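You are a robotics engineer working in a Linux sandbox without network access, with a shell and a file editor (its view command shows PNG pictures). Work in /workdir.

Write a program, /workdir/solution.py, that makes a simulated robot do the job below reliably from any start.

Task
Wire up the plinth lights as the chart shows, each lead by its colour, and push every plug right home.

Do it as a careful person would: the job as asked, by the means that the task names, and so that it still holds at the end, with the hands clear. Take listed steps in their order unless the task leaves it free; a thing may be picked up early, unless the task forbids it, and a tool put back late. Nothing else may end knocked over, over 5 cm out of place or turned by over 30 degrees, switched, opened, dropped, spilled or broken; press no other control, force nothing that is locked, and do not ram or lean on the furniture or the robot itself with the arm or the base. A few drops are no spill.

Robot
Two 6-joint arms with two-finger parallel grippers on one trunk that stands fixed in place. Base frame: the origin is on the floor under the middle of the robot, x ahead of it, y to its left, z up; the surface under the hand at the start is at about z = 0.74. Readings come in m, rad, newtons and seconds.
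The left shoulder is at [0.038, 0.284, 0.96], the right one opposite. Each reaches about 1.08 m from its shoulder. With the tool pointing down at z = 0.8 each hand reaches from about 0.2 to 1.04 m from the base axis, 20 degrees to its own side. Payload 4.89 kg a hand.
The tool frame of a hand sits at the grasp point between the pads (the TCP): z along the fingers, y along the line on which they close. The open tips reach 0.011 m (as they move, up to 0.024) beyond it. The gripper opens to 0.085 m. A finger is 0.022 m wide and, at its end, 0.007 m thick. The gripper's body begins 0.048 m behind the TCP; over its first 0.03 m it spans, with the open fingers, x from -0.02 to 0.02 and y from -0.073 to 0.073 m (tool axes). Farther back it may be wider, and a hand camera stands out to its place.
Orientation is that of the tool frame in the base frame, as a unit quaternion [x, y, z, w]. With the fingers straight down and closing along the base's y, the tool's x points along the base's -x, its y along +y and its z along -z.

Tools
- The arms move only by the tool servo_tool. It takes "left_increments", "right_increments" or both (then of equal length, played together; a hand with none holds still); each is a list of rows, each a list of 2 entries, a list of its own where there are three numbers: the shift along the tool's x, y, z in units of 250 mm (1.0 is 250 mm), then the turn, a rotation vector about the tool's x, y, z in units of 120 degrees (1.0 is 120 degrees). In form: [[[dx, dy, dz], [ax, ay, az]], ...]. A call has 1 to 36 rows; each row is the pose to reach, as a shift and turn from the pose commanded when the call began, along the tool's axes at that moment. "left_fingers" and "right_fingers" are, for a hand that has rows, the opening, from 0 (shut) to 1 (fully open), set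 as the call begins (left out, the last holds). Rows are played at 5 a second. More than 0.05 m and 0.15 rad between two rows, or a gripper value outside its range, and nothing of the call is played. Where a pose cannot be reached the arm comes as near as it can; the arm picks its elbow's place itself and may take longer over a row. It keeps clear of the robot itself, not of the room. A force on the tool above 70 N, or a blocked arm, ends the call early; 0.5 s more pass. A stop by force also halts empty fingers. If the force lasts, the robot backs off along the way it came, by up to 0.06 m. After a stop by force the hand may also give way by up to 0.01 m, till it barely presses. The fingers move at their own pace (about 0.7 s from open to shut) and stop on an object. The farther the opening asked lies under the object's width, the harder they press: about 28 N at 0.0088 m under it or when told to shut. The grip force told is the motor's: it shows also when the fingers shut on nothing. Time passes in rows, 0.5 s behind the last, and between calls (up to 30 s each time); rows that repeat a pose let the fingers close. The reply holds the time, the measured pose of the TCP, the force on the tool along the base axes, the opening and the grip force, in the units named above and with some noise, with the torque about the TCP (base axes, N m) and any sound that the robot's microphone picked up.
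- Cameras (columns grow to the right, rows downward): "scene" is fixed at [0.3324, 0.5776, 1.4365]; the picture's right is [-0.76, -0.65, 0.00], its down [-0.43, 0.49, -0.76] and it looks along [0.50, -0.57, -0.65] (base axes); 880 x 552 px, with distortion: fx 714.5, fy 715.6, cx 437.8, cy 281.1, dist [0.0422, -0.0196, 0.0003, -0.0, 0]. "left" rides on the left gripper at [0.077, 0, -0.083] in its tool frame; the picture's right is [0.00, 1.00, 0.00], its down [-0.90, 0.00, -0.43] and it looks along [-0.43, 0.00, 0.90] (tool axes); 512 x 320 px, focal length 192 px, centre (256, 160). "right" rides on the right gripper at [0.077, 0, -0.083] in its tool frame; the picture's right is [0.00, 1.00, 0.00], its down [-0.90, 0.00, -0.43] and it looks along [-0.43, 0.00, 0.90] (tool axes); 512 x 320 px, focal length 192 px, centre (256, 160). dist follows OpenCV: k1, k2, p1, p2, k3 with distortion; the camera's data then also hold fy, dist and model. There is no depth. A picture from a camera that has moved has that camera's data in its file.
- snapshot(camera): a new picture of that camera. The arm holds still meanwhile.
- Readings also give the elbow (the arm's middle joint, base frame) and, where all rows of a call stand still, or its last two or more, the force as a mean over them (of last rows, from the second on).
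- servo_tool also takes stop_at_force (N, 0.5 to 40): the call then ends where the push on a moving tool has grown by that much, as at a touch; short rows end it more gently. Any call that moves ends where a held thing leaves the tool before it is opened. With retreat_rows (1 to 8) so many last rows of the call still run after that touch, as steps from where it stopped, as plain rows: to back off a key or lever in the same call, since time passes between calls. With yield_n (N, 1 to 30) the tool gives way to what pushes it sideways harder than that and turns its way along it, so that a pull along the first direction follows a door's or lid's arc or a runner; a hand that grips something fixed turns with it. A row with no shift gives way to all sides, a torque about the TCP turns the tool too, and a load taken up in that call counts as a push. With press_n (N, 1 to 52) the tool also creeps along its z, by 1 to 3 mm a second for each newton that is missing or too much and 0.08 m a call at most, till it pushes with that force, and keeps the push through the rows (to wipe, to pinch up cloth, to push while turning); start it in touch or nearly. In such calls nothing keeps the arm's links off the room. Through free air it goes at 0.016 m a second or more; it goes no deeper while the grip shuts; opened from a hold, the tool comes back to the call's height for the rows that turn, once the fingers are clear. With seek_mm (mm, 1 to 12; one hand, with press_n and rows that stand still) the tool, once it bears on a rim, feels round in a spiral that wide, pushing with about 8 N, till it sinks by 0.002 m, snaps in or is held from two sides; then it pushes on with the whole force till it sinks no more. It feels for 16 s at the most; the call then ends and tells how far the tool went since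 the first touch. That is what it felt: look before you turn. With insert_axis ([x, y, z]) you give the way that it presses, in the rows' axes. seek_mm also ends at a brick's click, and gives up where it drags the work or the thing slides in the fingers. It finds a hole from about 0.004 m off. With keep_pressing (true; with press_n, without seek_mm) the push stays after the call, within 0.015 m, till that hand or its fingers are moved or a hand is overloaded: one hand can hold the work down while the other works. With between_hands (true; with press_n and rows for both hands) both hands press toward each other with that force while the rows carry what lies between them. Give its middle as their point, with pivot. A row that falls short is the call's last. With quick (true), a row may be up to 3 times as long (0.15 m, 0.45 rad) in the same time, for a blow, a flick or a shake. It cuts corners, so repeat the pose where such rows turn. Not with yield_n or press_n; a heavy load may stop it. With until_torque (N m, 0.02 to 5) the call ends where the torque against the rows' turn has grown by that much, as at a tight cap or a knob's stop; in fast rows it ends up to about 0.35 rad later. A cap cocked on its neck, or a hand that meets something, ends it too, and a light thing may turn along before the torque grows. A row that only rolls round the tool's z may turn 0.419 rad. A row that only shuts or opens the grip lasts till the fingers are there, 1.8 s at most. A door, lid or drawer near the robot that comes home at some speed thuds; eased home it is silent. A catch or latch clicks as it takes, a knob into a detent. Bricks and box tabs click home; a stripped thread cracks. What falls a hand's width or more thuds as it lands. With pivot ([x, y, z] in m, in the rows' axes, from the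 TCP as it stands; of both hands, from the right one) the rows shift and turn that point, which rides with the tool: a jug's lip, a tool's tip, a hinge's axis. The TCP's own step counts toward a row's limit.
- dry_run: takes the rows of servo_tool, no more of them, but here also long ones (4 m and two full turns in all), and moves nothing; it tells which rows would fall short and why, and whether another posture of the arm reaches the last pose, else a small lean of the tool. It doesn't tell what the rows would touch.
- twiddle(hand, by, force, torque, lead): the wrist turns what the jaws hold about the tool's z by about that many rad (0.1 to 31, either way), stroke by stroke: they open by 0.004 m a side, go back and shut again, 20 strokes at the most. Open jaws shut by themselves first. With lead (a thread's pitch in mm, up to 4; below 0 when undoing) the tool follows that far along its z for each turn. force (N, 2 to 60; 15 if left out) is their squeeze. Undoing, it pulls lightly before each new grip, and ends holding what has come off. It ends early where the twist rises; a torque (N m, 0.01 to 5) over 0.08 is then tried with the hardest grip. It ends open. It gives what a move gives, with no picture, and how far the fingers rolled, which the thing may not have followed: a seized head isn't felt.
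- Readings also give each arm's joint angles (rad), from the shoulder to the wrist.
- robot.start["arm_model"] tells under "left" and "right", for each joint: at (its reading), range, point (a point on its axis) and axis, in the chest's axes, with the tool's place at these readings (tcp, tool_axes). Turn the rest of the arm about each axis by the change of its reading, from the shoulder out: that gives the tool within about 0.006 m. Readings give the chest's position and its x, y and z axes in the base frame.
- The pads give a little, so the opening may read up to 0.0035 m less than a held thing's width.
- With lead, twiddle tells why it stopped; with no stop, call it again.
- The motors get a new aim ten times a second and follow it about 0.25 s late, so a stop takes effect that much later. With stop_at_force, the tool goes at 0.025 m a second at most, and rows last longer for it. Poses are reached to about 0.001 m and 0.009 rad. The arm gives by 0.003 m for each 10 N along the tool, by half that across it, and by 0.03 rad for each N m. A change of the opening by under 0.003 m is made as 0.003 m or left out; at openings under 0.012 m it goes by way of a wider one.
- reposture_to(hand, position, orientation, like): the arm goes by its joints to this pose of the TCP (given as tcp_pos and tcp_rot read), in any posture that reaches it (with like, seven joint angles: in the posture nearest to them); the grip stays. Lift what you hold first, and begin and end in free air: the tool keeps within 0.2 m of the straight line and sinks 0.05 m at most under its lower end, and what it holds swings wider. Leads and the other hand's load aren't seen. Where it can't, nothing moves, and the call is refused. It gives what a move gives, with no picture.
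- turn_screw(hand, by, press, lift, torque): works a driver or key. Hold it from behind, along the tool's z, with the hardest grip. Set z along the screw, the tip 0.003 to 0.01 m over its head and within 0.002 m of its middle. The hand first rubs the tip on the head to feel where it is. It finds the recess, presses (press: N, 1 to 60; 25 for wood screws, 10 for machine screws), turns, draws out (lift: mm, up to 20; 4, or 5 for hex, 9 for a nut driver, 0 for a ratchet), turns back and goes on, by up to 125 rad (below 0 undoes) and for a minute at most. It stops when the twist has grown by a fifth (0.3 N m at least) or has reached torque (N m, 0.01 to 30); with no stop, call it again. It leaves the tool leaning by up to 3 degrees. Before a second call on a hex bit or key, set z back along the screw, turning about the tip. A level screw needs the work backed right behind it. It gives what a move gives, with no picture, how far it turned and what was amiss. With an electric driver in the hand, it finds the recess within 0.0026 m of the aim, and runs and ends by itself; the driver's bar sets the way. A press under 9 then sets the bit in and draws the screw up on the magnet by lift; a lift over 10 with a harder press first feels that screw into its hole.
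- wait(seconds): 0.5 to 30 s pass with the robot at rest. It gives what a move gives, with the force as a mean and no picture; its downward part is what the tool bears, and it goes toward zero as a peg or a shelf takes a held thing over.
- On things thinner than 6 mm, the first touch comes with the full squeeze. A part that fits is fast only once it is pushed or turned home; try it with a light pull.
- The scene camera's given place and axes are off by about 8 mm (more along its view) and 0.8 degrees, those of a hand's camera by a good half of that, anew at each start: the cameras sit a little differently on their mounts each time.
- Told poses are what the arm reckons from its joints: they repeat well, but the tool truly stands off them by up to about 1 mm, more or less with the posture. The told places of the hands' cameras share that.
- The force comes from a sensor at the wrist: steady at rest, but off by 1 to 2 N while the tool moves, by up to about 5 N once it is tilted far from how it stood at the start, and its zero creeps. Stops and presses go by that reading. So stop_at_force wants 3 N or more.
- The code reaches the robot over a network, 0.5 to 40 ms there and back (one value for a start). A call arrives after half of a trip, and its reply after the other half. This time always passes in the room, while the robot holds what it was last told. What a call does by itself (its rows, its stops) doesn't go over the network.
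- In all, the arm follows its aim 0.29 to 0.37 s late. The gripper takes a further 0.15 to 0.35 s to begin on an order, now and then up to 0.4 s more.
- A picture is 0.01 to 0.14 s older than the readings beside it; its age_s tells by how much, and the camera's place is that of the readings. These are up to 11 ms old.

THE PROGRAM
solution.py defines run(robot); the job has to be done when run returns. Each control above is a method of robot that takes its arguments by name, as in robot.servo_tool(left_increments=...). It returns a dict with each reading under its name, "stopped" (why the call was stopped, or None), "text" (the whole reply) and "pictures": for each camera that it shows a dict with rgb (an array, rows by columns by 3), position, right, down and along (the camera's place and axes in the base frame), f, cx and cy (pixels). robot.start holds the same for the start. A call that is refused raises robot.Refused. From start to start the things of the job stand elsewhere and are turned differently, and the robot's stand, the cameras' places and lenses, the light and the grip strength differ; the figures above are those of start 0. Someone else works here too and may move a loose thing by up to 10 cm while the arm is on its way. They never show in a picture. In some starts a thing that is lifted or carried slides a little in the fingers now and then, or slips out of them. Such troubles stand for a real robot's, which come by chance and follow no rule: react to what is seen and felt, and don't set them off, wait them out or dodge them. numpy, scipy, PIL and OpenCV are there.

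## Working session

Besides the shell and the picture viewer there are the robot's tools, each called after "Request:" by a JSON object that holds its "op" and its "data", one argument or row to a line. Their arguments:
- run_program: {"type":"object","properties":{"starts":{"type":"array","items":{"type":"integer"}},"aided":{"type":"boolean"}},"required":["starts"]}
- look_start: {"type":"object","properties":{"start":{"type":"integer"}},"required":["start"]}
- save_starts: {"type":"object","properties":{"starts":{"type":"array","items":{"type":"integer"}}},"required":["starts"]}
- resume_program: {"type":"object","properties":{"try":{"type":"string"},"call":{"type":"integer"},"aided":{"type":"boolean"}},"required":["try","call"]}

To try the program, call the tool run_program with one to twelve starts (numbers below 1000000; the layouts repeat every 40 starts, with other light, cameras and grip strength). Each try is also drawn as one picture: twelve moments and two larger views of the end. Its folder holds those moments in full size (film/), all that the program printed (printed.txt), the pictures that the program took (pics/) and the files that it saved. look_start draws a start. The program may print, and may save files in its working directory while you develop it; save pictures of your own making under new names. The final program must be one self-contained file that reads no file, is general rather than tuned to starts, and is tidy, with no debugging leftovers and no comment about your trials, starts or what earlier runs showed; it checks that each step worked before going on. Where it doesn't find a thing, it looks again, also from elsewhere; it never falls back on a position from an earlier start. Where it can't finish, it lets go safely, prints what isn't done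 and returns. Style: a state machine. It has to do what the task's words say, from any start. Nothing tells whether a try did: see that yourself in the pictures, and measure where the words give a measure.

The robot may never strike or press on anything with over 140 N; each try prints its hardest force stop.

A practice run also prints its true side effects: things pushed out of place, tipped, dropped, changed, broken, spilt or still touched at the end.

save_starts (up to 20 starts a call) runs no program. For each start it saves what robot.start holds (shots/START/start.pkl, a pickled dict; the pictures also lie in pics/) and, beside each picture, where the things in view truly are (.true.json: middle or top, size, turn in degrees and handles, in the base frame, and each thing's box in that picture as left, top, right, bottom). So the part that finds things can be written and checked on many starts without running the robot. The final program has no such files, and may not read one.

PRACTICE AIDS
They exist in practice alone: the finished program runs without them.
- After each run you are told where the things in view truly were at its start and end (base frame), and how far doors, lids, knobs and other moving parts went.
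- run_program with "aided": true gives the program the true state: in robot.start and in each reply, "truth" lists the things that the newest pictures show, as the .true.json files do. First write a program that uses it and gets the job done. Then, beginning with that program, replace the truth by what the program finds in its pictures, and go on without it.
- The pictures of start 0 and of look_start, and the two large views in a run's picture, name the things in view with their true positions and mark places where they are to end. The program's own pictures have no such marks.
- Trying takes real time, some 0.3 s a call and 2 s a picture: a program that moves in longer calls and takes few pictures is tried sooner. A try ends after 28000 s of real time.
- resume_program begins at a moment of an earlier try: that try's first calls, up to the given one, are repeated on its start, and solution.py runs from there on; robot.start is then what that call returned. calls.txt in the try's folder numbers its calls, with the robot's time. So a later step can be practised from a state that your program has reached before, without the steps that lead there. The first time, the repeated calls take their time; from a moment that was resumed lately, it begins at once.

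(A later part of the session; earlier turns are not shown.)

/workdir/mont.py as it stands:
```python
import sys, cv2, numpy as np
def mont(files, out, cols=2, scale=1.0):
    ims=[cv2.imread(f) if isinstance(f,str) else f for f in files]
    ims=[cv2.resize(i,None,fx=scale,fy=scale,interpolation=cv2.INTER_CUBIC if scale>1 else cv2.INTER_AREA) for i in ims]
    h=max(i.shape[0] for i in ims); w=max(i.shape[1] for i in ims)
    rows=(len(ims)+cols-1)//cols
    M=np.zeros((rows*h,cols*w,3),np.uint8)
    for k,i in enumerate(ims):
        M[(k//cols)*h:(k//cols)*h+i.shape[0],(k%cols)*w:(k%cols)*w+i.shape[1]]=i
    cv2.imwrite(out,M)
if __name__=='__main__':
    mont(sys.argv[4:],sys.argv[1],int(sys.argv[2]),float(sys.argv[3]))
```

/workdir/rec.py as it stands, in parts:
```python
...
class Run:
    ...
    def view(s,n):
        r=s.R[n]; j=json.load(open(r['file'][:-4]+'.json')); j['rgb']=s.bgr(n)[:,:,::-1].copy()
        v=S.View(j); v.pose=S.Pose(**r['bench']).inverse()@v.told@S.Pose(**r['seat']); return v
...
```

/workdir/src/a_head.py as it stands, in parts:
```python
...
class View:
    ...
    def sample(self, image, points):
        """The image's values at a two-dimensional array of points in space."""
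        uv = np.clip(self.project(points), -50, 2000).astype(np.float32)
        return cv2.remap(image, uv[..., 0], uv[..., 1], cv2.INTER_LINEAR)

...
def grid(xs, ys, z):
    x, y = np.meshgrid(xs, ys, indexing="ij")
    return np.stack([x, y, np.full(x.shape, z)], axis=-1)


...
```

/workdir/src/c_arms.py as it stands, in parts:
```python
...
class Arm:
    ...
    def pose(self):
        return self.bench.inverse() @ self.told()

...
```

```bash
cd /workdir && cat src/e_job.py src/x_debug.py mk.sh
```

```text
# ---------------------------------------------------------------- the state machine

class State(Enum):
    FIND_ROW = auto()
    CALIBRATE = auto()
    SURVEY = auto()
    INSPECT = auto()
    GRASP = auto()
    CARRY = auto()
    ENTER = auto()
    PUSH = auto()
    PUT_DOWN = auto()
    RELEASE = auto()
    FINISH = auto()
    DONE = auto()


LEANS = (0.15, 0.22, 0.3, 0.38, 0.46)
TRAVEL_Z = 0.125
CARRY_Z = 0.06


class Wiring:
    def __init__(self, robot):
        self.rig = Rig(robot)
        self.left, self.right = (self.rig.arms[name] for name in HANDS)
        self.start_views = [View(robot.start["pictures"][name]) for name in HANDS]
        self.empty = {socket: colour for colour, sockets in CHART.items() for socket in sockets}
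        self.attempts = Counter()
        self.errand = None
        self.plan = None

    def run(self):
        state = State.FIND_ROW
        while state is not State.DONE:
            state = getattr(self, state.name.lower())()

    @property
    def filled(self):
        return [socket for socket in SOCKETS if socket not in self.empty]

    def find_row(self):
        quality, rough = locate_row(self.start_views)
        self.left.bench = self.right.bench = rough
        return State.CALIBRATE

    def calibrate(self):
        views = {self.left: [], self.right: []}
        for x, y, z, yaw, lean in ((-0.05, 0.05, 0.09, 0, 0.35), (-0.045, 0, 0.09, 0.55, 0.35), (-0.04, -0.04, 0.085, 0, 0.7),
                                   (-0.045, 0, 0.09, -0.55, 0.35), (-0.085, -0.02, 0.075, 0, 0.05)):
            self.rig.move_all({arm: [tool_pose(x, y + middle, z, yaw, lean)]
                               for arm, middle in ((self.left, 0.15), (self.right, -0.22))}, rest=3)
            for arm in views:
                views[arm].append(self.rig.look(arm))
        for arm in views:
            result = calibrate(views[arm], arm.bench)
            if result is None:
                return State.FINISH
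            arm.bench, arm.seat = result
        return State.SURVEY

    def survey(self):
        if not self.empty:
            return State.FINISH
        views = []
        for places in ((0.07, -0.35), (0.27, -0.14)):
            self.rig.move_all({arm: [tool_pose(-0.1, y, 0.21, 0, -0.1)] for arm, y in zip((self.left, self.right), places)},
                              opening=MAX_OPENING, rest=3)
            views += [self.rig.look(self.left), self.rig.look(self.right)]
        self.plan = Plan(views, (-0.3, 0.0), (-0.5, 0.4), self.filled)
        errands = []
        for colour in CHART:
            sockets = [name for name in CHART[colour] if name in self.empty]
            plugs = [plug for score, plug in self.plan.plugs(colour, len(sockets)) if score > 0.5] if sockets else []
            if plugs:
                errands += errands_for(colour, plugs, sockets)
        costs = rank_errands(self.plan, errands) if errands else []
        for _, k in sorted((cost + 1.5 * self.attempts[errands[k].socket], k) for k, cost in enumerate(costs)):
            self.errand = errands[k]
            if self.attempts[self.errand.socket] < 4 and self.pick_arm():
                self.attempts[self.errand.socket] += 1
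                return State.INSPECT
        return State.FINISH

    def pick_arm(self):
        errand = self.errand
        middle = (errand.plug.p[1] + SOCKETS[errand.socket][0]) / 2 + self.left.bench.p[1]
        for lean in LEANS:
            grasp = tips_pose(errand.plug, lean)
            home = seated(errand.socket, -0.01) @ errand.plug.inverse() @ grasp
            for arm in sorted(self.rig.arms.values(), key=lambda arm: -arm.side * middle):
                if arm.reaches(grasp.shifted([0.005, 0, 0]), home) and clears_boxes(grasp.shifted([0.003, 0, 0]), 0.022):
                    errand.arm, errand.lean = arm, lean
                    return True
        return False

    def inspect(self):
        errand = self.errand
        arm, other = errand.arm, self.rig.other(errand.arm)
        x, y, _ = errand.plug.p
        views = []
        for ahead, aside, lean in ((0.02, 0.06 * arm.side, 0.25), (0.02, -0.06 * arm.side, 0.25), (0.06, 0.0, 0.0)):
            pose = tool_pose(x + ahead, y + aside, 0.11, 0, lean)
            while not arm.reaches(pose):
                pose = pose.shifted([-0.005, 0, 0])
            self.rig.move_all({arm: [pose], other: [tool_pose(-0.15, 0.45 * other.side, 0.25)]}, rest=3)
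            views.append(self.rig.look(arm))
        found = Plan(views, (x - 0.05, min(x + 0.05, 0)), (y - 0.05, y + 0.05), self.filled).plugs(errand.colour, 2)
        found = [plug for score, plug in found if score > 0.5 and np.linalg.norm(plug.p - errand.plug.p) < 0.03]
        if not found:
            return State.SURVEY
        errand.plug, _ = fit_plug(views, errand.colour, found[0])
        self.rig.move(arm, tips_pose(errand.plug, errand.lean, height=0.07), rest=3)
        views.append(self.rig.look(arm))
        classify(views[-1])
        self.last = fit_plug(views[-1:], errand.colour, errand.plug)
        errand.plug, self.misfit = fit_plug(views, errand.colour, errand.plug)
        self.obstacles = obstacles_near(views, errand.colour, errand.plug)
        errand.approach = plan_approach(arm, errand.colour, errand.plug, errand.lean, self.obstacles, self.filled)
        return State.GRASP if errand.approach else State.RELEASE

    def grasp(self):
        errand, rig = self.errand, self.rig
        arm, approach, width = errand.arm, errand.approach, BODY_WIDTH[errand.colour]
        first, last = approach.poses[0], approach.poses[-1]
        rig.move(arm, first.shifted([0, 0, 0.075 - first.p[2]]), opening=approach.opening, rest=4)
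        rig.move(arm, *approach.poses, step=0.004, stop_at_force=6)
        if np.linalg.norm(arm.pose.p - last.p) > 0.004:
            return State.RELEASE
        rig.move(arm, arm.target, opening=width + 0.002, rest=3)
        if arm.squeeze > 5:
            return State.RELEASE
        rig.move(arm, arm.target, opening=0.0, rest=4)
        if abs(arm.opening - width + 0.0002) > 0.0007:
            return State.RELEASE
        held = arm.pose.inverse() @ errand.plug
        errand.held = Pose(held.p * [1, 0, 1], tool_axes(0, errand.lean).T)
        rig.look(arm)
        return State.CARRY

    def holding(self):
        return abs(self.errand.arm.opening - BODY_WIDTH[self.errand.colour] + 0.0002) < 0.001

    def carry(self):
        errand, rig = self.errand, self.rig
        arm, grip = errand.arm, errand.held.inverse()
        plug = arm.pose @ errand.held
        lifted = Pose(np.array([min(plug.p[0], -0.06), plug.p[1], CARRY_Z]), plug.R)
        before = seated(errand.socket, 0.046).shifted([0, 0, CARRY_Z - SOCKET_Z])
        stopped = rig.move(arm, plug.shifted([0, 0, 0.02]) @ grip, lifted @ grip, before @ grip, step=0.008, stop_at_force=8)
        rig.look(arm)
        if not self.holding():
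            return State.RELEASE
        return State.PUT_DOWN if stopped else State.ENTER

    def depth(self):
        """How far the held plug's pin is inside the box."""
        errand = self.errand
        return (errand.arm.pose @ errand.held).carry([BODY_LENGTH / 2 + PIN_LENGTH[errand.colour], 0, 0])[0]

    def enter(self):
        errand, rig = self.errand, self.rig
        arm, pin = errand.arm, PIN_LENGTH[errand.colour]
        above = seated(errand.socket, pin + 0.008).shifted([0, 0, 0.014]) @ errand.held.inverse()
        rig.move(arm, above, step=0.012)
        touched = rig.move(arm, above.shifted([0.02, 0, 0]), step=0.001, stop_at_force=3, in_touch=True)
        error = self.depth()
        rig.look(arm)
        rig.move(arm, arm.pose.shifted([-0.005, 0, 0]), step=0.005)
        if not self.holding():
            return State.RELEASE
        if not touched or not -0.0075 < error < 0.004:
            return State.PUT_DOWN
        errand.held = errand.held.shifted(-error * errand.held.R[:, 0])
        before = seated(errand.socket, pin + 0.004) @ errand.held.inverse()
        rig.settle(arm, before)
        rig.move(arm, before.shifted([0.009, 0, 0]), step=0.001, stop_at_force=7, in_touch=True)
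        if self.depth() < 0.002:
            rig.move(arm, arm.target, in_touch=True, press_n=10, seek_mm=7, insert_axis=arm.target.R[0].tolist())
        if not self.holding():
            return State.RELEASE
        if self.depth() > 0.002:
            return State.PUSH
        rig.move(arm, arm.pose.shifted([-0.012, 0, 0]), step=0.004)
        return State.PUT_DOWN

    def push(self):
        errand, rig = self.errand, self.rig
        arm, pin = errand.arm, PIN_LENGTH[errand.colour]
        for force in (22, 32, 40):
            ahead = arm.target.shifted([pin - self.depth() + 0.016, 0, 0])
            rig.move(arm, ahead, step=0.001, rest=0, stop_at_force=force, in_touch=True)
            if rig.snapped:
                del self.empty[errand.socket]
                break
        rig.look(arm)
        return State.RELEASE

    def put_down(self):
        errand, rig = self.errand, self.rig
        arm, grip = errand.arm, errand.held.inverse()
        plug = arm.pose @ errand.held
        spot = level_pose(min(plug.p[0], -0.085), plug.p[1], BODY_HEIGHT / 2, 0.0)
        rig.move(arm, Pose(np.array([*spot.p[:2], plug.p[2]]), spot.R) @ grip, spot @ grip, step=0.005, stop_at_force=4)
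        return State.RELEASE

    def release(self):
        arm = self.errand.arm
        self.rig.move(arm, arm.target, opening=0.024, rest=4)
        pose = arm.pose
        self.rig.move(arm, pose.shifted([-0.004, 0, 0.03]), pose.shifted([-0.01, 0, TRAVEL_Z - pose.p[2]]), step=0.015)
        return State.SURVEY

    def finish(self):
        self.rig.move_all({arm: [tool_pose(-0.15, 0.3 * arm.side, 0.25)] for arm in self.rig.arms.values()},
                          opening=MAX_OPENING)
        for socket, colour in self.empty.items():
            print(f"Not done: the {colour} plug in {socket}.")
        return State.DONE


def run(robot):
    Wiring(robot).run()


import pickle, time, traceback
def log(*a):
    with open('log.txt','a') as f: print(*a,file=f)
def fmt(pose):
    return f"{(pose.p*1000).round(1).tolist()} {np.degrees(angles_of(pose)).round(1).tolist()}"
REC=[]
class Spy:
    def __init__(s,robot): s.r=robot; s.start=robot.start; s.Refused=robot.Refused; s.n=0; s.job=None; s.truth=None; s.state=None
    def __getattr__(s,name):
        def call(**kw):
            s.n+=1
            r=getattr(s.r,name)(**kw); j=s.job
            if name=='snapshot':
                s.truth=r.get('truth'); e=j.errand
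                if kw['camera'] in HANDS:
                    a=j.rig.arms[kw['camera']]
                    REC.append(dict(n=s.n,cam=kw['camera'],state=s.state,truth=s.truth,bench=a.bench.__dict__,seat=a.seat.__dict__,tool=a.pose.__dict__,opening=a.opening,
                        colour=e and e.colour,socket=e and e.socket,plug=e and e.plug.__dict__,held=e and e.held and e.held.__dict__,lean=e and e.lean,empty=dict(j.empty)))
                    if e and s.truth and s.state not in('survey','calibrate','verify') and (s.state!='inspect' or a.pose.p[2]<0.1):
                        ref=(a.pose@e.held).p if e.held else e.plug.p
                        T=[(a.bench.inverse().carry(t['centre']),t) for t in s.truth if t['name']==e.colour+' plug']
                        if T:
                            p,t=min(T,key=lambda pt:np.linalg.norm(pt[0]-ref)); yaw=np.radians(t['yaw']+90)
                            p=p+{'yellow':-0.002,'white':-0.0025}.get(e.colour,0)*np.array([np.cos(yaw),np.sin(yaw),0])
                            log(f"    {s.n} look true {(p*1000).round(1).tolist()} yaw {wrap(yaw)*57.3:.0f} tilt {t.get('tilt')} true-est {((p-ref)*1000).round(1).tolist()}")
            elif j.errand and j.errand.arm and s.state not in('survey','inspect','verify'):
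                a=j.errand.arm; old=a.reply; a.reply=r
                log(f"    {s.n} t={r['time_s']:.0f} tcp {(a.pose.p*1000).round(1).tolist()} F {a.force.round(1).tolist()} w {a.opening*1000:.1f} g {r[a.name+'_grip_force']} {(r['stopped'] or '').replace('the force on the tool changed by as much as was asked','TOUCH').split('; the commanded')[0].split('):')[-1]}",[l for l in r['text'].split('\n') if l.startswith('heard')] or '','SEEK' if 'seek_mm' in kw else '')
                a.reply=old
            elif r.get('stopped'): log('    STOP',s.n,r['stopped'])
            return r
        return call
def run(robot):
    spy=Spy(robot); job=Wiring(spy); spy.job=job
    def hook(name):
        f=getattr(job,name)
        def g():
            spy.state=name; t=time.process_time(); n=spy.n
            nxt=f(); e=job.errand; extra=''
            if name=='survey' and e and e.arm: extra=f"{e.colour} -> {e.socket} {e.arm.name} lean {e.lean} plug {fmt(e.plug)}"
            if name=='inspect' and e.approach:
                z=tips_pose(e.plug,e.lean,height=0); route=[((p.p-z.p)@e.plug.R*1000).round().astype(int).tolist() for p in e.approach.poses]
                extra=f"plug {fmt(e.plug)} misfit {job.misfit:.2f} last {job.last[1]:.2f} {((job.last[0].p-e.plug.p)*1000).round(1)[:2].tolist()} open {e.approach.opening:.3f} route {route} cost {e.approach.cost:.1f}"
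            log(f"{name}[{n+1}-{spy.n}] -> {nxt.name} ({time.process_time()-t:.1f}s) {extra}")
            return nxt
        setattr(job,name,g)
    for st in State:
        if st is not State.DONE: hook(st.name.lower())
    try: job.run()
    except Exception:
        log(traceback.format_exc()); raise
    finally: pickle.dump(REC,open('rec.pkl','wb'))
cd /workdir
cat src/[a-e]_*.py > clean.py
if [ "$1" = clean ]; then cp clean.py solution.py; else cat clean.py src/x_debug.py > solution.py; fi
python3 -c "import solution"
```

```bash
cd /workdir && cat odd.py ep.py rec.py t5.py src/x_seek.py; ls runs; python3 odd.py '010_*' | head -120
```

```text
import sys,glob,re
def episodes(d):
    ep=[]
    cur=[]
    for l in open(d+'/log.txt'):
        if l.startswith('survey') and cur: ep.append(cur); cur=[]
        cur.append(l.rstrip())
    return ep+[cur]
if __name__=='__main__':
  full='-v' in sys.argv
  for d in sorted(glob.glob('/workdir/runs/'+sys.argv[1]),key=lambda d:int(d.split('start')[-1])):
    E=episodes(d); print('==',d.split('/')[-1],len(E)-2,'episodes')
    for e in E:
        t='\n'.join(e); st=[l.split('[')[0] for l in e if re.match(r'[a-z_]+\[',l)]
        if 'find_row' in st and st.count('calibrate')==1 and st.count('find_row')==1: continue
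        normal=st==['survey','inspect','grasp','carry','enter','push','release'] and 'snap' in t and 'limit' not in t and 'SEEK' not in t and 'Traceback' not in t
        if normal or st[-1:]==['finish'] and 'Traceback' not in t and len(st)<=3: continue
        if full: print(t); continue
        h=e[0]; i=[l for l in e if l.startswith('inspect')]
        print(' ',re.sub(r'\(.*?s\)|, 6.5|, -0.0, 0.0','',h)[6:],'|',' '.join(st[1:]),'|',' '.join(k for k in('SEEK','limit','snap','left the','Traceback') if k in t),'|',i[0].split('route')[-1] if i and 'route' in i[0] else '')
import sys,glob,re
from odd import episodes
d=glob.glob('/workdir/runs/'+sys.argv[1])[-1]
for n in sys.argv[2:]:
    for e in episodes(d):
        if e[0].startswith(f'survey[{n}-'): print('\n'.join(re.sub(r', -?0.0, -?0.0\]',']',l)[:200] for l in e if not re.match(r'(grasp|carry|enter|push|release|put_down)\[',l)))
import pickle,glob,json,sys,cv2,numpy as np
import clean as S
from mont import mont
class Run:
    def __init__(s,d):
        s.d=d=glob.glob(f'/workdir/runs/{d}')[-1]
        R=pickle.load(open(d+'/rec.pkl','rb'))
        F=sorted(glob.glob(d+'/pics/*.png'),key=lambda f:int(f.split('/')[-1].split('_')[0]))
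        F=[f for f in F if not f.split('/')[-1].startswith('000') and 'scene' not in f]
        s.R={}
        for r,f in zip(R,F): r['file']=f; s.R[r['n']]=r
    def bgr(s,n): return cv2.imread(s.R[n]['file'])
    def view(s,n):
        r=s.R[n]; j=json.load(open(r['file'][:-4]+'.json')); j['rgb']=s.bgr(n)[:,:,::-1].copy()
        v=S.View(j); v.pose=S.Pose(**r['bench']).inverse()@v.told@S.Pose(**r['seat']); return v
    def true(s,n,colour=None):
        r=s.R[n]; b=S.Pose(**r['bench']).inverse(); out=[]
        for t in r['truth'] or []:
            c=t['name'].split()[0]
            if t['name'].endswith(' plug') and colour in (None,c):
                yaw=np.radians(t['yaw']+90)
                p=b.carry(t['centre'])+{'yellow':-0.002,'white':-0.0025}.get(c,0)*np.array([np.cos(yaw),np.sin(yaw),0])
                out.append((c,p,S.wrap(yaw),t))
        return out
if __name__=='__main__':
    r=Run(sys.argv[1]); ims=[]
    for n in map(int,sys.argv[4:]):
        im=r.bgr(n); im=np.clip(im.astype(float)*min(2,120/np.median(im[:170])),0,255).astype(np.uint8)[::-1,::-1].copy()
        cv2.putText(im,str(n),(5,20),0,0.6,(0,255,255),1); ims.append(im)
    mont(ims,'/workdir/v/a.png',int(sys.argv[2]),float(sys.argv[3]))
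from rec import *
import time
start=pickle.load(open('shots/4/start.pkl','rb'))
for d,ns in (('008_start4',[23,25,27,29]),('008_start4',[59,61,63,65]),('008_start4',[95,97,99,101]),('008_start4',[131,133,135,137]),('008_start4',[150,152,154,156]),('008_start4',[175,177,179,181]),('008_start9',[23,25,27,29]),('008_start9',[59,61,63,65]),('008_start9',[95,97,99,101]),('008_start9',[262,264,266,268])):
    r=Run(d); V=[r.view(n) for n in ns]; x=r.R[ns[-1]]; t=time.time()
    arm=S.Arm(x['cam'],start); arm.bench=S.Pose(**x['bench'])
    for v in V: S.classify(v)
    p0=S.Pose(**x['plug']); p0=S.level_pose(*p0.p[:2],0.0065,S.angles_of(p0)[0])
    p,m=S.fit_plug(V,x['colour'],p0)
    c,tp,yaw,_=min(r.true(ns[-1],x['colour']),key=lambda q:np.linalg.norm(q[1]-p.p))
    o=S.obstacles_near(V,x['colour'],p); t1=time.time()
    a=S.plan_approach(arm,x['colour'],p,0.15,o,[k for k in S.SOCKETS if k not in x['empty']])
    z=S.tips_pose(p,0.15,height=0)
    print(d,ns[-1],c,((tp-p.p)@p.R*1000).round(1),round(np.degrees(yaw-S.angles_of(p)[0]),1),round(m,2),len(o),[((q.p-z.p)@p.R*1000).round().astype(int).tolist() for q in a.poses],round(a.opening,3),round(a.cost,1),round(t1-t,1),round(time.time()-t1,1))
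for s in [4,9,10,14,17,22,15,29]:
    D=pickle.load(open(f'runs/007_start{s}/views.pkl','rb'))
    V=[S.View(pic,S.Pose(**pose)) for tag,pic,pose,bench,truth in D[:4]]
    P=S.Plan(V[:4],(-0.3,0.0),(-0.5,0.4)); E=[]
    for c in S.CHART: E+=S.errands_for(c,[p for q,p in P.plugs(c,2)],list(S.CHART[c]))
    t=time.time(); C=S.rank_errands(P,E)
    print(s,[(e.colour[:3],round(e.plug.p[1],2).item(),round(float(c),1)) for e,c in zip(E,C)],round(time.time()-t,1))
def run(robot):
    R=pickle.load(open('/workdir/runs/008_start4/rec.pkl','rb')); r=[x for x in R if x['n']==110][0]
    first=pickle.load(open('/workdir/shots/4/start.pkl','rb'))
    spy=Spy(robot); now=robot.start; spy.start=first
    job=Wiring(spy); spy.job=job; spy.state='x'; rig=job.rig; a=job.left
    for arm in rig.arms.values(): arm.reply=now; arm.aim=arm.told()
    a.bench=Pose(**r['bench']); a.seat=Pose(**r['seat'])
    e=job.errand=Errand(r['colour'],r['socket'],Pose(**r['plug']),a,0.15,None,Pose(**r['held']))
    grip=e.held.inverse(); pin=PIN_LENGTH[e.colour]
    before=seated(e.socket,pin+0.004)@grip
    for dy,dz in ((0,0.001),(0,0.0017),(0,0.0025),(0,-0.001),(0,-0.0017),(0,-0.0025),(0.0012,0),(0.002,0),(-0.0012,0),(-0.002,0)):
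        b=before.shifted([0,dy,dz]); log('offset',dy,dz)
        rig.move(a,b,step=0.01); a.aim=a.told(); rig.move(a,b)
        rig.move(a,b.shifted([0.008,0,0]),step=0.001,stop_at_force=8,in_touch=True)
        rig.move(a,b,step=0.004)
    for dy,dz in ((0,0.003),(0.003,-0.003)):
        b=before.shifted([0.003,dy,dz]); log('seek',dy,dz)
        rig.move(a,b.shifted([-0.003,0,0]),step=0.01); rig.move(a,b)
        rig.move(a,a.target,in_touch=True,press_n=12,seek_mm=6,insert_axis=(a.target.R.T@[1,0,0]).tolist())
        rig.look(a)
        log(a.reply['text'])
        a.aim=a.told()
        rig.move(a,a.pose.shifted([-0.018,0,0]),step=0.002)
        rig.look(a)
    rig.move(a,before); rig.move(a,before)
    rig.move(a,before.shifted([0.04,0,0]),step=0.0012,stop_at_force=35,in_touch=True); log(a.reply['text'])
    rig.look(a)
    rig.move(a,a.target,in_touch=True,press_n=45,insert_axis=(a.target.R.T@[1,0,0]).tolist(),rest=10); log(a.reply['text'])
    rig.look(a)
003_start0
004_start0
004_start40
005_start0
006_start1
007_start10
007_start14
007_start15
007_start17
007_start22
007_start29
007_start4
007_start9
008_start14
008_start4
008_start9
009_start4
010_start0
010_start1
010_start14
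010_start15
010_start2
010_start3
010_start4
010_start9
== 010_start0 13 episodes
  [109-114] -> INSPECT  black -> SUPPLY OUT left lean 0.15 plug [-102.0, 122.5] [-30.0] | inspect grasp carry enter put_down release |  |  [[-10, 0, 2], [0, 0, 2]] cost 1.1
== 010_start1 12 episodes
== 010_start2 14 episodes
  [362-367] -> INSPECT  green -> PLINTH 2 OUT right lean 0.15 plug [-112.5, -50.0] [90.0] | inspect grasp carry put_down release |  |  [[20, 0, 5], [0, 0, 5]] cost 5.1
  [386-391] -> INSPECT  green -> PLINTH 2 OUT right lean 0.15 plug [-99.0, -108.5] [50.0] | inspect grasp carry put_down release | limit |  [[44, 0, 5], [44, 0, 5], [0, 0, 5]] cost 5.1
== 010_start3 14 episodes
  [297-302] -> INSPECT  green -> PLINTH 2 OUT right lean 0.15 plug [-120.0, -62.0] [100.0] | inspect grasp release |  |  [[44, -30, 5], [44, 0, 5], [0, 0, 5]] cost 8.2
  [377-382] -> INSPECT  green -> PLINTH 2 OUT right lean 0.15 plug [-121.5, -87.5] [100.0] | inspect grasp carry enter put_down release |  |  [[-10, 0, 2], [0, 0, 2]] cost 1.1
== 010_start4 12 episodes
  [111-116] -> INSPECT  white -> CONTROLLER DIM left lean 0.15 plug [-103.5, 142.0] [-50.0] | inspect grasp carry enter push release |  |  [[-20, 0, 2], [0, 0, 2]] cost 7.6
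== 010_start9 12 episodes
  [175-180] -> INSPECT  red -> CONTROLLER LIGHT left lean 0.15 plug [-63.0, 149.5] [70.0] | inspect grasp release |  |  [[-30, 38, 16], [0, 0, 16], [0, 0, 2]] cost 6.6
  [259-264] -> INSPECT  green -> PLINTH 3 IN right lean 0.15 plug [-120.0, -284.0] [-20.0] | inspect grasp carry enter push release | SEEK snap |  [[0, 0, 2]] cost 0.0
  [356-361] -> INSPECT  blue -> PLINTH 2 IN right lean 0.15 plug [-94.5, -359.0] [-60.0] | inspect grasp carry enter push release | SEEK snap |  [[10, 0, 5], [0, 0, 5]] cost 3.0
== 010_start14 15 episodes
  [265-270] -> INSPECT  green -> PLINTH 3 IN right lean 0.15 plug [-76.5, -267.5] [20.0] | inspect grasp carry enter push release | SEEK snap |  [[0, 0, 2]] cost 0.0
  [329-334] -> INSPECT  blue -> PLINTH 1 OUT right lean 0.15 plug [-81.0, -311.0] [20.0] | inspect grasp carry enter push release | SEEK snap |  [[0, 0, 2]] cost 0.0
  [363-368] -> INSPECT  blue -> PLINTH 2 IN right lean 0.15 plug [-52.5, -342.5] [-40.0] | inspect release |  | 
  [379-384] -> INSPECT  blue -> PLINTH 2 IN right lean 0.15 plug [-52.5, -342.5] [-40.0] | inspect release |  | 
  [395-400] -> INSPECT  blue -> PLINTH 2 IN right lean 0.15 plug [-52.5, -342.5] [-40.0] | inspect release |  | 
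  [411-416] -> INSPECT  blue -> PLINTH 2 IN right lean 0.15 plug [-52.5, -342.5] [-40.0] | inspect release |  | 
== 010_start15 19 episodes
  [47-52] -> INSPECT  black -> SUPPLY OUT left lean 0.15 plug [-106.5, 167.5] [-30.0] | inspect grasp release |  |  [[44, 0, 2], [44, 0, 2], [0, 0, 2]] cost 12.6
  [252-257] -> INSPECT  blue -> PLINTH 2 IN right lean 0.15 plug [-43.5, -297.5] [-30.0] | inspect release |  | 
  [361-366] -> INSPECT  blue -> PLINTH 2 IN right lean 0.15 plug [-43.5, -297.5] [-30.0] | inspect release |  | 
  [377-382] -> INSPECT  green -> PLINTH 3 IN right lean 0.15 plug [-51.0, -266.0] [10.0] | inspect release |  | 
  [393-398] -> INSPECT  blue -> PLINTH 2 IN right lean 0.15 plug [-43.5, -297.5] [-30.0] | inspect release |  | 
  [409-414] -> INSPECT  green -> PLINTH 3 IN right lean 0.15 plug [-51.0, -266.0] [10.0] | inspect release |  | 
  [425-430] -> INSPECT  blue -> PLINTH 2 IN right lean 0.15 plug [-43.5, -297.5] [-30.0] | inspect release |  | 
  [441-446] -> INSPECT  green -> PLINTH 3 IN right lean 0.15 plug [-51.0, -266.0] [10.0] | inspect release |  | 
  [457-462] -> INSPECT  green -> PLINTH 3 IN right lean 0.15 plug [-51.0, -266.0] [10.0] | inspect release |  | 
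```

View /workdir/start0/pics/000_scene.png

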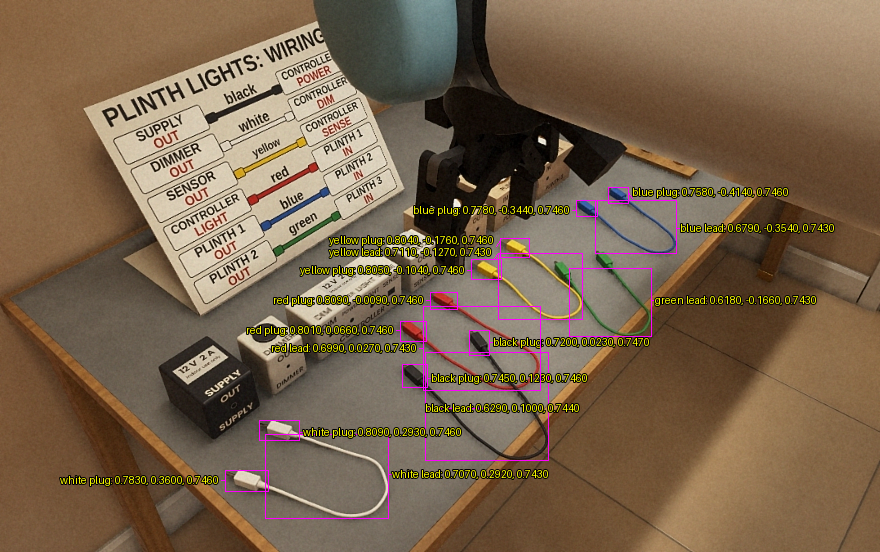

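```bash
cd /workdir && cat mont.py; cat > plan_img.py <<'EOF'
from rec import *
def ortho(r,n0,step=0.001):
    ns=[n for n in sorted(r.R) if n>=n0][:4]
    V=[r.view(n) for n in ns]
    cells=S.grid(np.arange(-0.3,0.03,step),np.arange(-0.5,0.4,step),0.008)
    W=[];I=[]
    for v in V:
        rays=cells-v.pose.p; st=-rays[...,2]/np.linalg.norm(rays,axis=2)
        W.append(v.sample(v.free,cells)*np.maximum(st,0.1)**40+1e-30); I.append(v.sample(v.rgb*(110/np.median(v.rgb[:170])),cells))
    im=sum(w[...,None]*i for w,i in zip(W,I))/sum(W)[...,None]
    im=np.clip(im,0,255).astype(np.uint8)[::-1,::-1,::-1].copy()
    cv2.putText(im,f"{r.d.split('/')[-1]} {n0}",(5,15),0,0.5,(0,255,255),1)
    return im
def surveys(r):
    ns=[n for n in sorted(r.R) if r.R[n]['state']=='survey']
    return ns[::4]
if __name__=='__main__':
    r=Run(sys.argv[1]); sv=surveys(r)
    ks=[int(a) for a in sys.argv[4:]] or range(len(sv))
    mont([ortho(r,sv[k]) for k in ks],'/workdir/v/a.png',int(sys.argv[2]),float(sys.argv[3])); print(sv)
EOF
python3 plan_img.py 010_start9 2 0.9 0 2 4 5 6 7 9 11; grep -h '^survey' runs/010_start9/log.txt | cut -c1-130
```

```text
import sys, cv2, numpy as np
def mont(files, out, cols=2, scale=1.0):
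    ims=[cv2.imread(f) if isinstance(f,str) else f for f in files]
    ims=[cv2.resize(i,None,fx=scale,fy=scale,interpolation=cv2.INTER_CUBIC if scale>1 else cv2.INTER_AREA) for i in ims]
    h=max(i.shape[0] for i in ims); w=max(i.shape[1] for i in ims)
    rows=(len(ims)+cols-1)//cols
    M=np.zeros((rows*h,cols*w,3),np.uint8)
    for k,i in enumerate(ims):
        M[(k//cols)*h:(k//cols)*h+i.shape[0],(k%cols)*w:(k%cols)*w+i.shape[1]]=i
    cv2.imwrite(out,M)
if __name__=='__main__':
    mont(sys.argv[4:],sys.argv[1],int(sys.argv[2]),float(sys.argv[3]))
[17, 48, 79, 110, 145, 176, 196, 229, 260, 294, 325, 357, 389]
survey[16-21] -> INSPECT (3.9s) white -> CONTROLLER DIM left lean 0.15 plug [-118.5, 263.5, 6.5] [10.0, -0.0, 0.0]
survey[47-52] -> INSPECT (3.7s) white -> DIMMER OUT left lean 0.15 plug [-126.0, 331.0, 6.5] [60.0, -0.0, 0.0]
survey[78-83] -> INSPECT (3.3s) red -> PLINTH 1 IN right lean 0.15 plug [-102.0, -12.5, 6.5] [-10.0, -0.0, 0.0]
survey[109-114] -> INSPECT (3.0s) black -> SUPPLY OUT left lean 0.15 plug [-72.0, 97.0, 6.5] [10.0, -0.0, 0.0]
survey[144-149] -> INSPECT (3.1s) black -> CONTROLLER POWER left lean 0.15 plug [-54.0, 22.0, 6.5] [-50.0, -0.0, 0.0]
survey[175-180] -> INSPECT (2.6s) red -> CONTROLLER LIGHT left lean 0.15 plug [-63.0, 149.5, 6.5] [70.0, -0.0, 0.0]
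survey[195-200] -> INSPECT (2.5s) yellow -> CONTROLLER SENSE left lean 0.15 plug [-129.0, -66.5, 6.5] [-30.0, -0.0, 0.0]
survey[228-233] -> INSPECT (2.6s) yellow -> SENSOR OUT left lean 0.15 plug [-154.5, -128.0, 6.5] [-70.0, -0.0, 0.0]
survey[259-264] -> INSPECT (2.0s) green -> PLINTH 3 IN right lean 0.15 plug [-120.0, -284.0, 6.5] [-20.0, -0.0, 0.0]
survey[293-298] -> INSPECT (2.0s) green -> PLINTH 2 OUT right lean 0.15 plug [-88.5, -222.5, 6.5] [30.0, -0.0, 0.0]
survey[324-329] -> INSPECT (1.5s) blue -> PLINTH 1 OUT right lean 0.15 plug [-121.5, -353.0, 6.5] [30.0, -0.0, 0.0]
survey[356-361] -> INSPECT (1.5s) blue -> PLINTH 2 IN right lean 0.15 plug [-94.5, -359.0, 6.5] [-60.0, -0.0, 0.0]
survey[388-393] -> FINISH (0.9s) 
```

View /workdir/v/a.png

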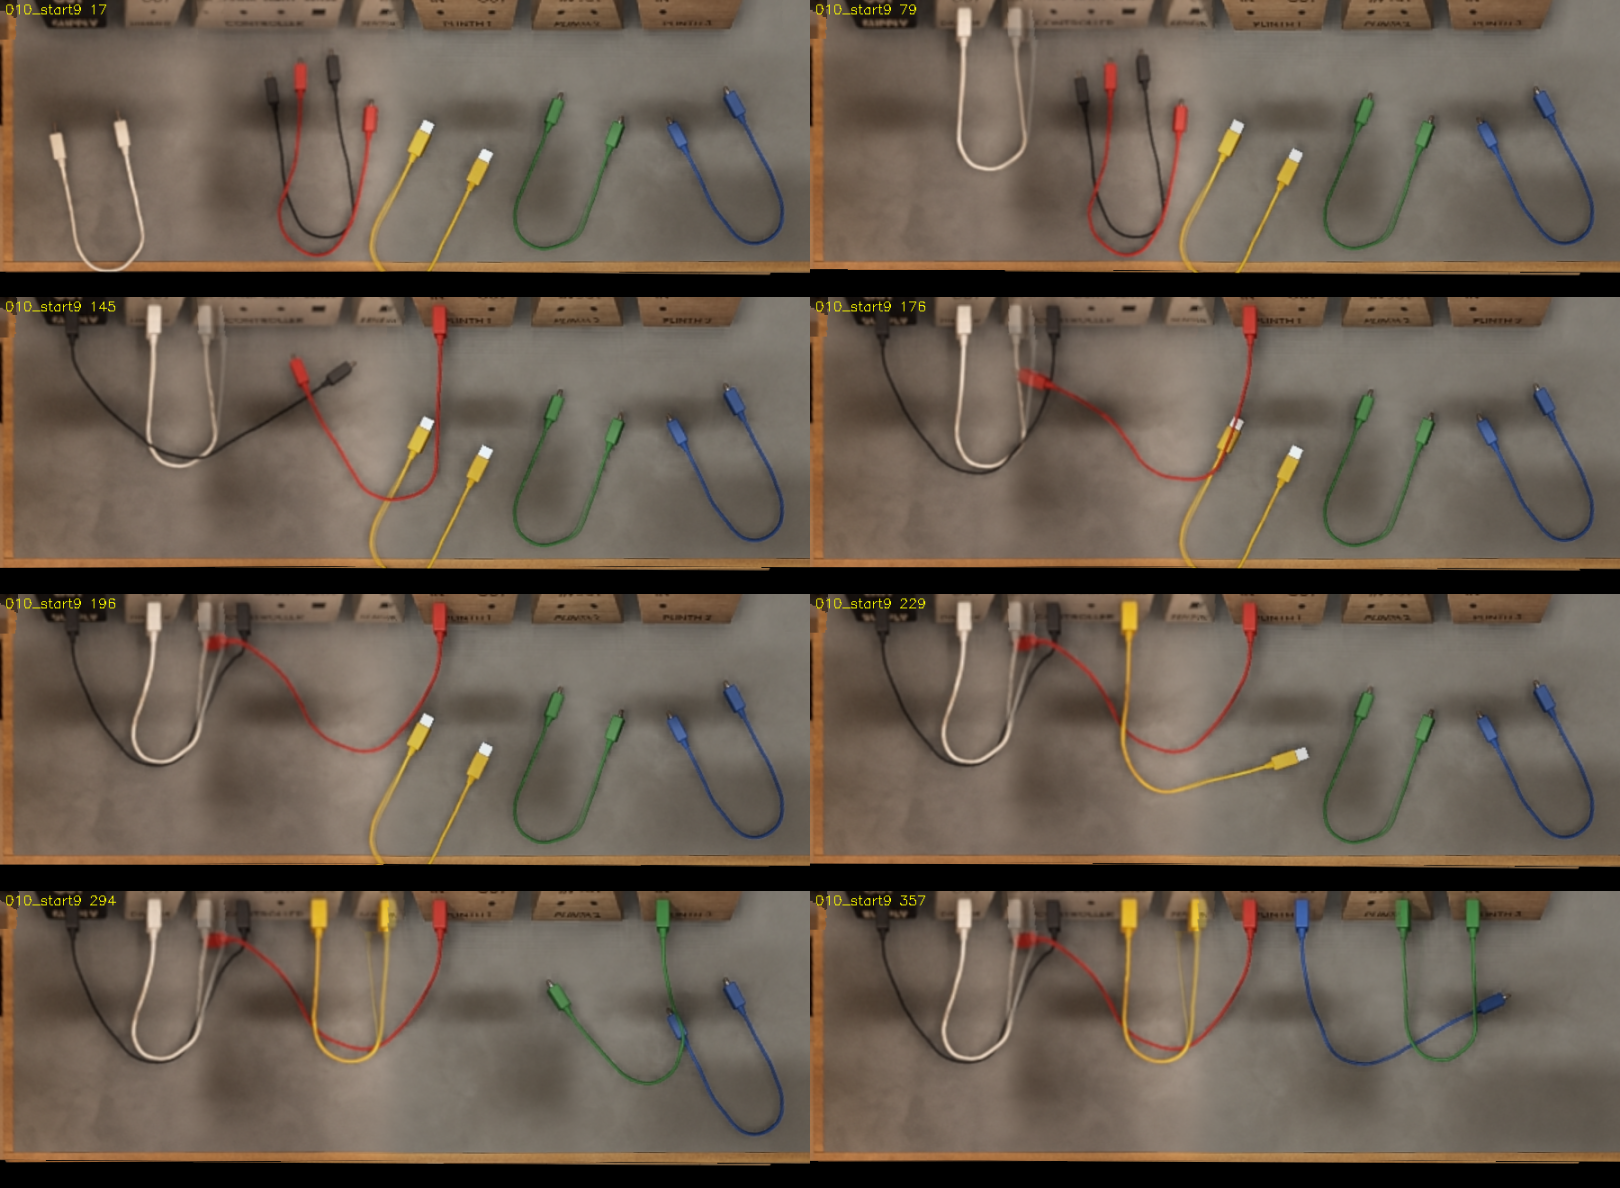

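```bash
cd /workdir && grep -h '^survey' runs/010_start2/log.txt | cut -c1-130; python3 plan_img.py 010_start2 2 0.9 0 4 6 8 10 11 12 13; cp v/a.png v/b.png;  grep -h '^survey' runs/010_start15/log.txt | cut -c1-130 | head -13; python3 plan_img.py 010_start15 2 0.9 0 3 5 7 8 9 10 12
```

```text
survey[16-21] -> INSPECT (3.9s) white -> CONTROLLER DIM left lean 0.15 plug [-78.0, 295.0, 6.5] [-10.0, -0.0, 0.0]
survey[50-55] -> INSPECT (3.6s) black -> SUPPLY OUT left lean 0.15 plug [-76.5, 98.5, 6.5] [20.0, -0.0, 0.0]
survey[82-87] -> INSPECT (3.8s) black -> CONTROLLER POWER left lean 0.15 plug [-76.5, 194.5, 6.5] [-40.0, -0.0, 0.0]
survey[114-119] -> INSPECT (3.1s) white -> DIMMER OUT left lean 0.15 plug [-63.0, 344.5, 6.5] [50.0, -0.0, 0.0]
survey[145-150] -> INSPECT (2.5s) yellow -> CONTROLLER SENSE right lean 0.15 plug [-139.5, -86.0, 6.5] [30.0, -0.0, 0.0]
survey[176-181] -> INSPECT (2.5s) yellow -> SENSOR OUT right lean 0.15 plug [-88.5, -156.5, 6.5] [-40.0, -0.0, 0.0]
survey[207-212] -> INSPECT (1.9s) red -> CONTROLLER LIGHT left lean 0.15 plug [-121.5, 100.0, 6.5] [20.0, -0.0, 0.0]
survey[238-243] -> INSPECT (2.0s) red -> PLINTH 1 IN right lean 0.15 plug [-96.0, 23.5, 6.5] [20.0, -0.0, 0.0]
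survey[269-274] -> INSPECT (1.5s) green -> PLINTH 3 IN right lean 0.15 plug [-148.5, -180.5, 6.5] [-80.0, -0.0, 0.0]
survey[300-305] -> INSPECT (1.5s) blue -> PLINTH 1 OUT right lean 0.15 plug [-112.5, -344.0, 6.5] [-30.0, -0.0, 0.0]
survey[331-336] -> INSPECT (1.4s) blue -> PLINTH 2 IN right lean 0.15 plug [-145.5, -354.5, 6.5] [-80.0, -0.0, 0.0]
survey[362-367] -> INSPECT (0.9s) green -> PLINTH 2 OUT right lean 0.15 plug [-112.5, -50.0, 6.5] [90.0, -0.0, 0.0]
survey[386-391] -> INSPECT (0.9s) green -> PLINTH 2 OUT right lean 0.15 plug [-99.0, -108.5, 6.5] [50.0, -0.0, 0.0]
survey[410-415] -> INSPECT (1.0s) green -> PLINTH 2 OUT right lean 0.15 plug [-69.0, -156.5, 6.5] [20.0, -0.0, 0.0]
survey[444-443] -> FINISH (0.0s) green -> PLINTH 2 OUT right lean 0.15 plug [-67.5, -154.0, 6.5] [23.6, -0.0, 0.0]
[17, 51, 83, 115, 146, 177, 208, 239, 270, 301, 332, 363, 387, 411]
survey[16-21] -> INSPECT (3.9s) white -> DIMMER OUT left lean 0.15 plug [-148.5, 301.0, 6.5] [0.0, -0.0, 0.0]
survey[47-52] -> INSPECT (3.8s) black -> SUPPLY OUT left lean 0.15 plug [-106.5, 167.5, 6.5] [-30.0, -0.0, 0.0]
survey[66-71] -> INSPECT (3.7s) red -> CONTROLLER LIGHT left lean 0.15 plug [-55.5, 53.5, 6.5] [-10.0, -0.0, 0.0]
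survey[97-102] -> INSPECT (3.6s) yellow -> CONTROLLER SENSE left lean 0.15 plug [-93.0, -65.0, 6.5] [30.0, -0.0, 0.0]
survey[128-133] -> INSPECT (3.5s) yellow -> SENSOR OUT left lean 0.15 plug [-49.5, -111.5, 6.5] [-30.0, -0.0, 0.0]
survey[159-164] -> INSPECT (3.0s) red -> PLINTH 1 IN right lean 0.15 plug [-72.0, -20.0, 6.5] [-20.0, -0.0, 0.0]
survey[190-195] -> INSPECT (2.5s) blue -> PLINTH 1 OUT right lean 0.15 plug [-58.5, -233.0, 6.5] [10.0, -0.0, 0.0]
survey[221-226] -> INSPECT (2.5s) green -> PLINTH 2 OUT right lean 0.15 plug [-55.5, -194.0, 6.5] [0.0, -0.0, 0.0]
survey[252-257] -> INSPECT (2.5s) blue -> PLINTH 2 IN right lean 0.15 plug [-43.5, -297.5, 6.5] [-30.0, -0.0, 0.0]
survey[268-273] -> INSPECT (2.5s) black -> CONTROLLER POWER left lean 0.15 plug [-139.5, 104.5, 6.5] [-30.0, -0.0, 0.0]
survey[299-304] -> INSPECT (2.5s) white -> CONTROLLER DIM left lean 0.15 plug [-127.5, 196.0, 6.5] [-40.0, -0.0, 0.0]
survey[330-335] -> INSPECT (1.9s) black -> SUPPLY OUT left lean 0.15 plug [-90.0, 179.5, 6.5] [20.0, -0.0, 0.0]
survey[361-366] -> INSPECT (1.5s) blue -> PLINTH 2 IN right lean 0.15 plug [-43.5, -297.5, 6.5] [-30.0, -0.0, 0.0]
[17, 48, 67, 98, 129, 160, 191, 222, 253, 269, 300, 331, 362, 378, 394, 410, 426, 442, 458, 474]
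```

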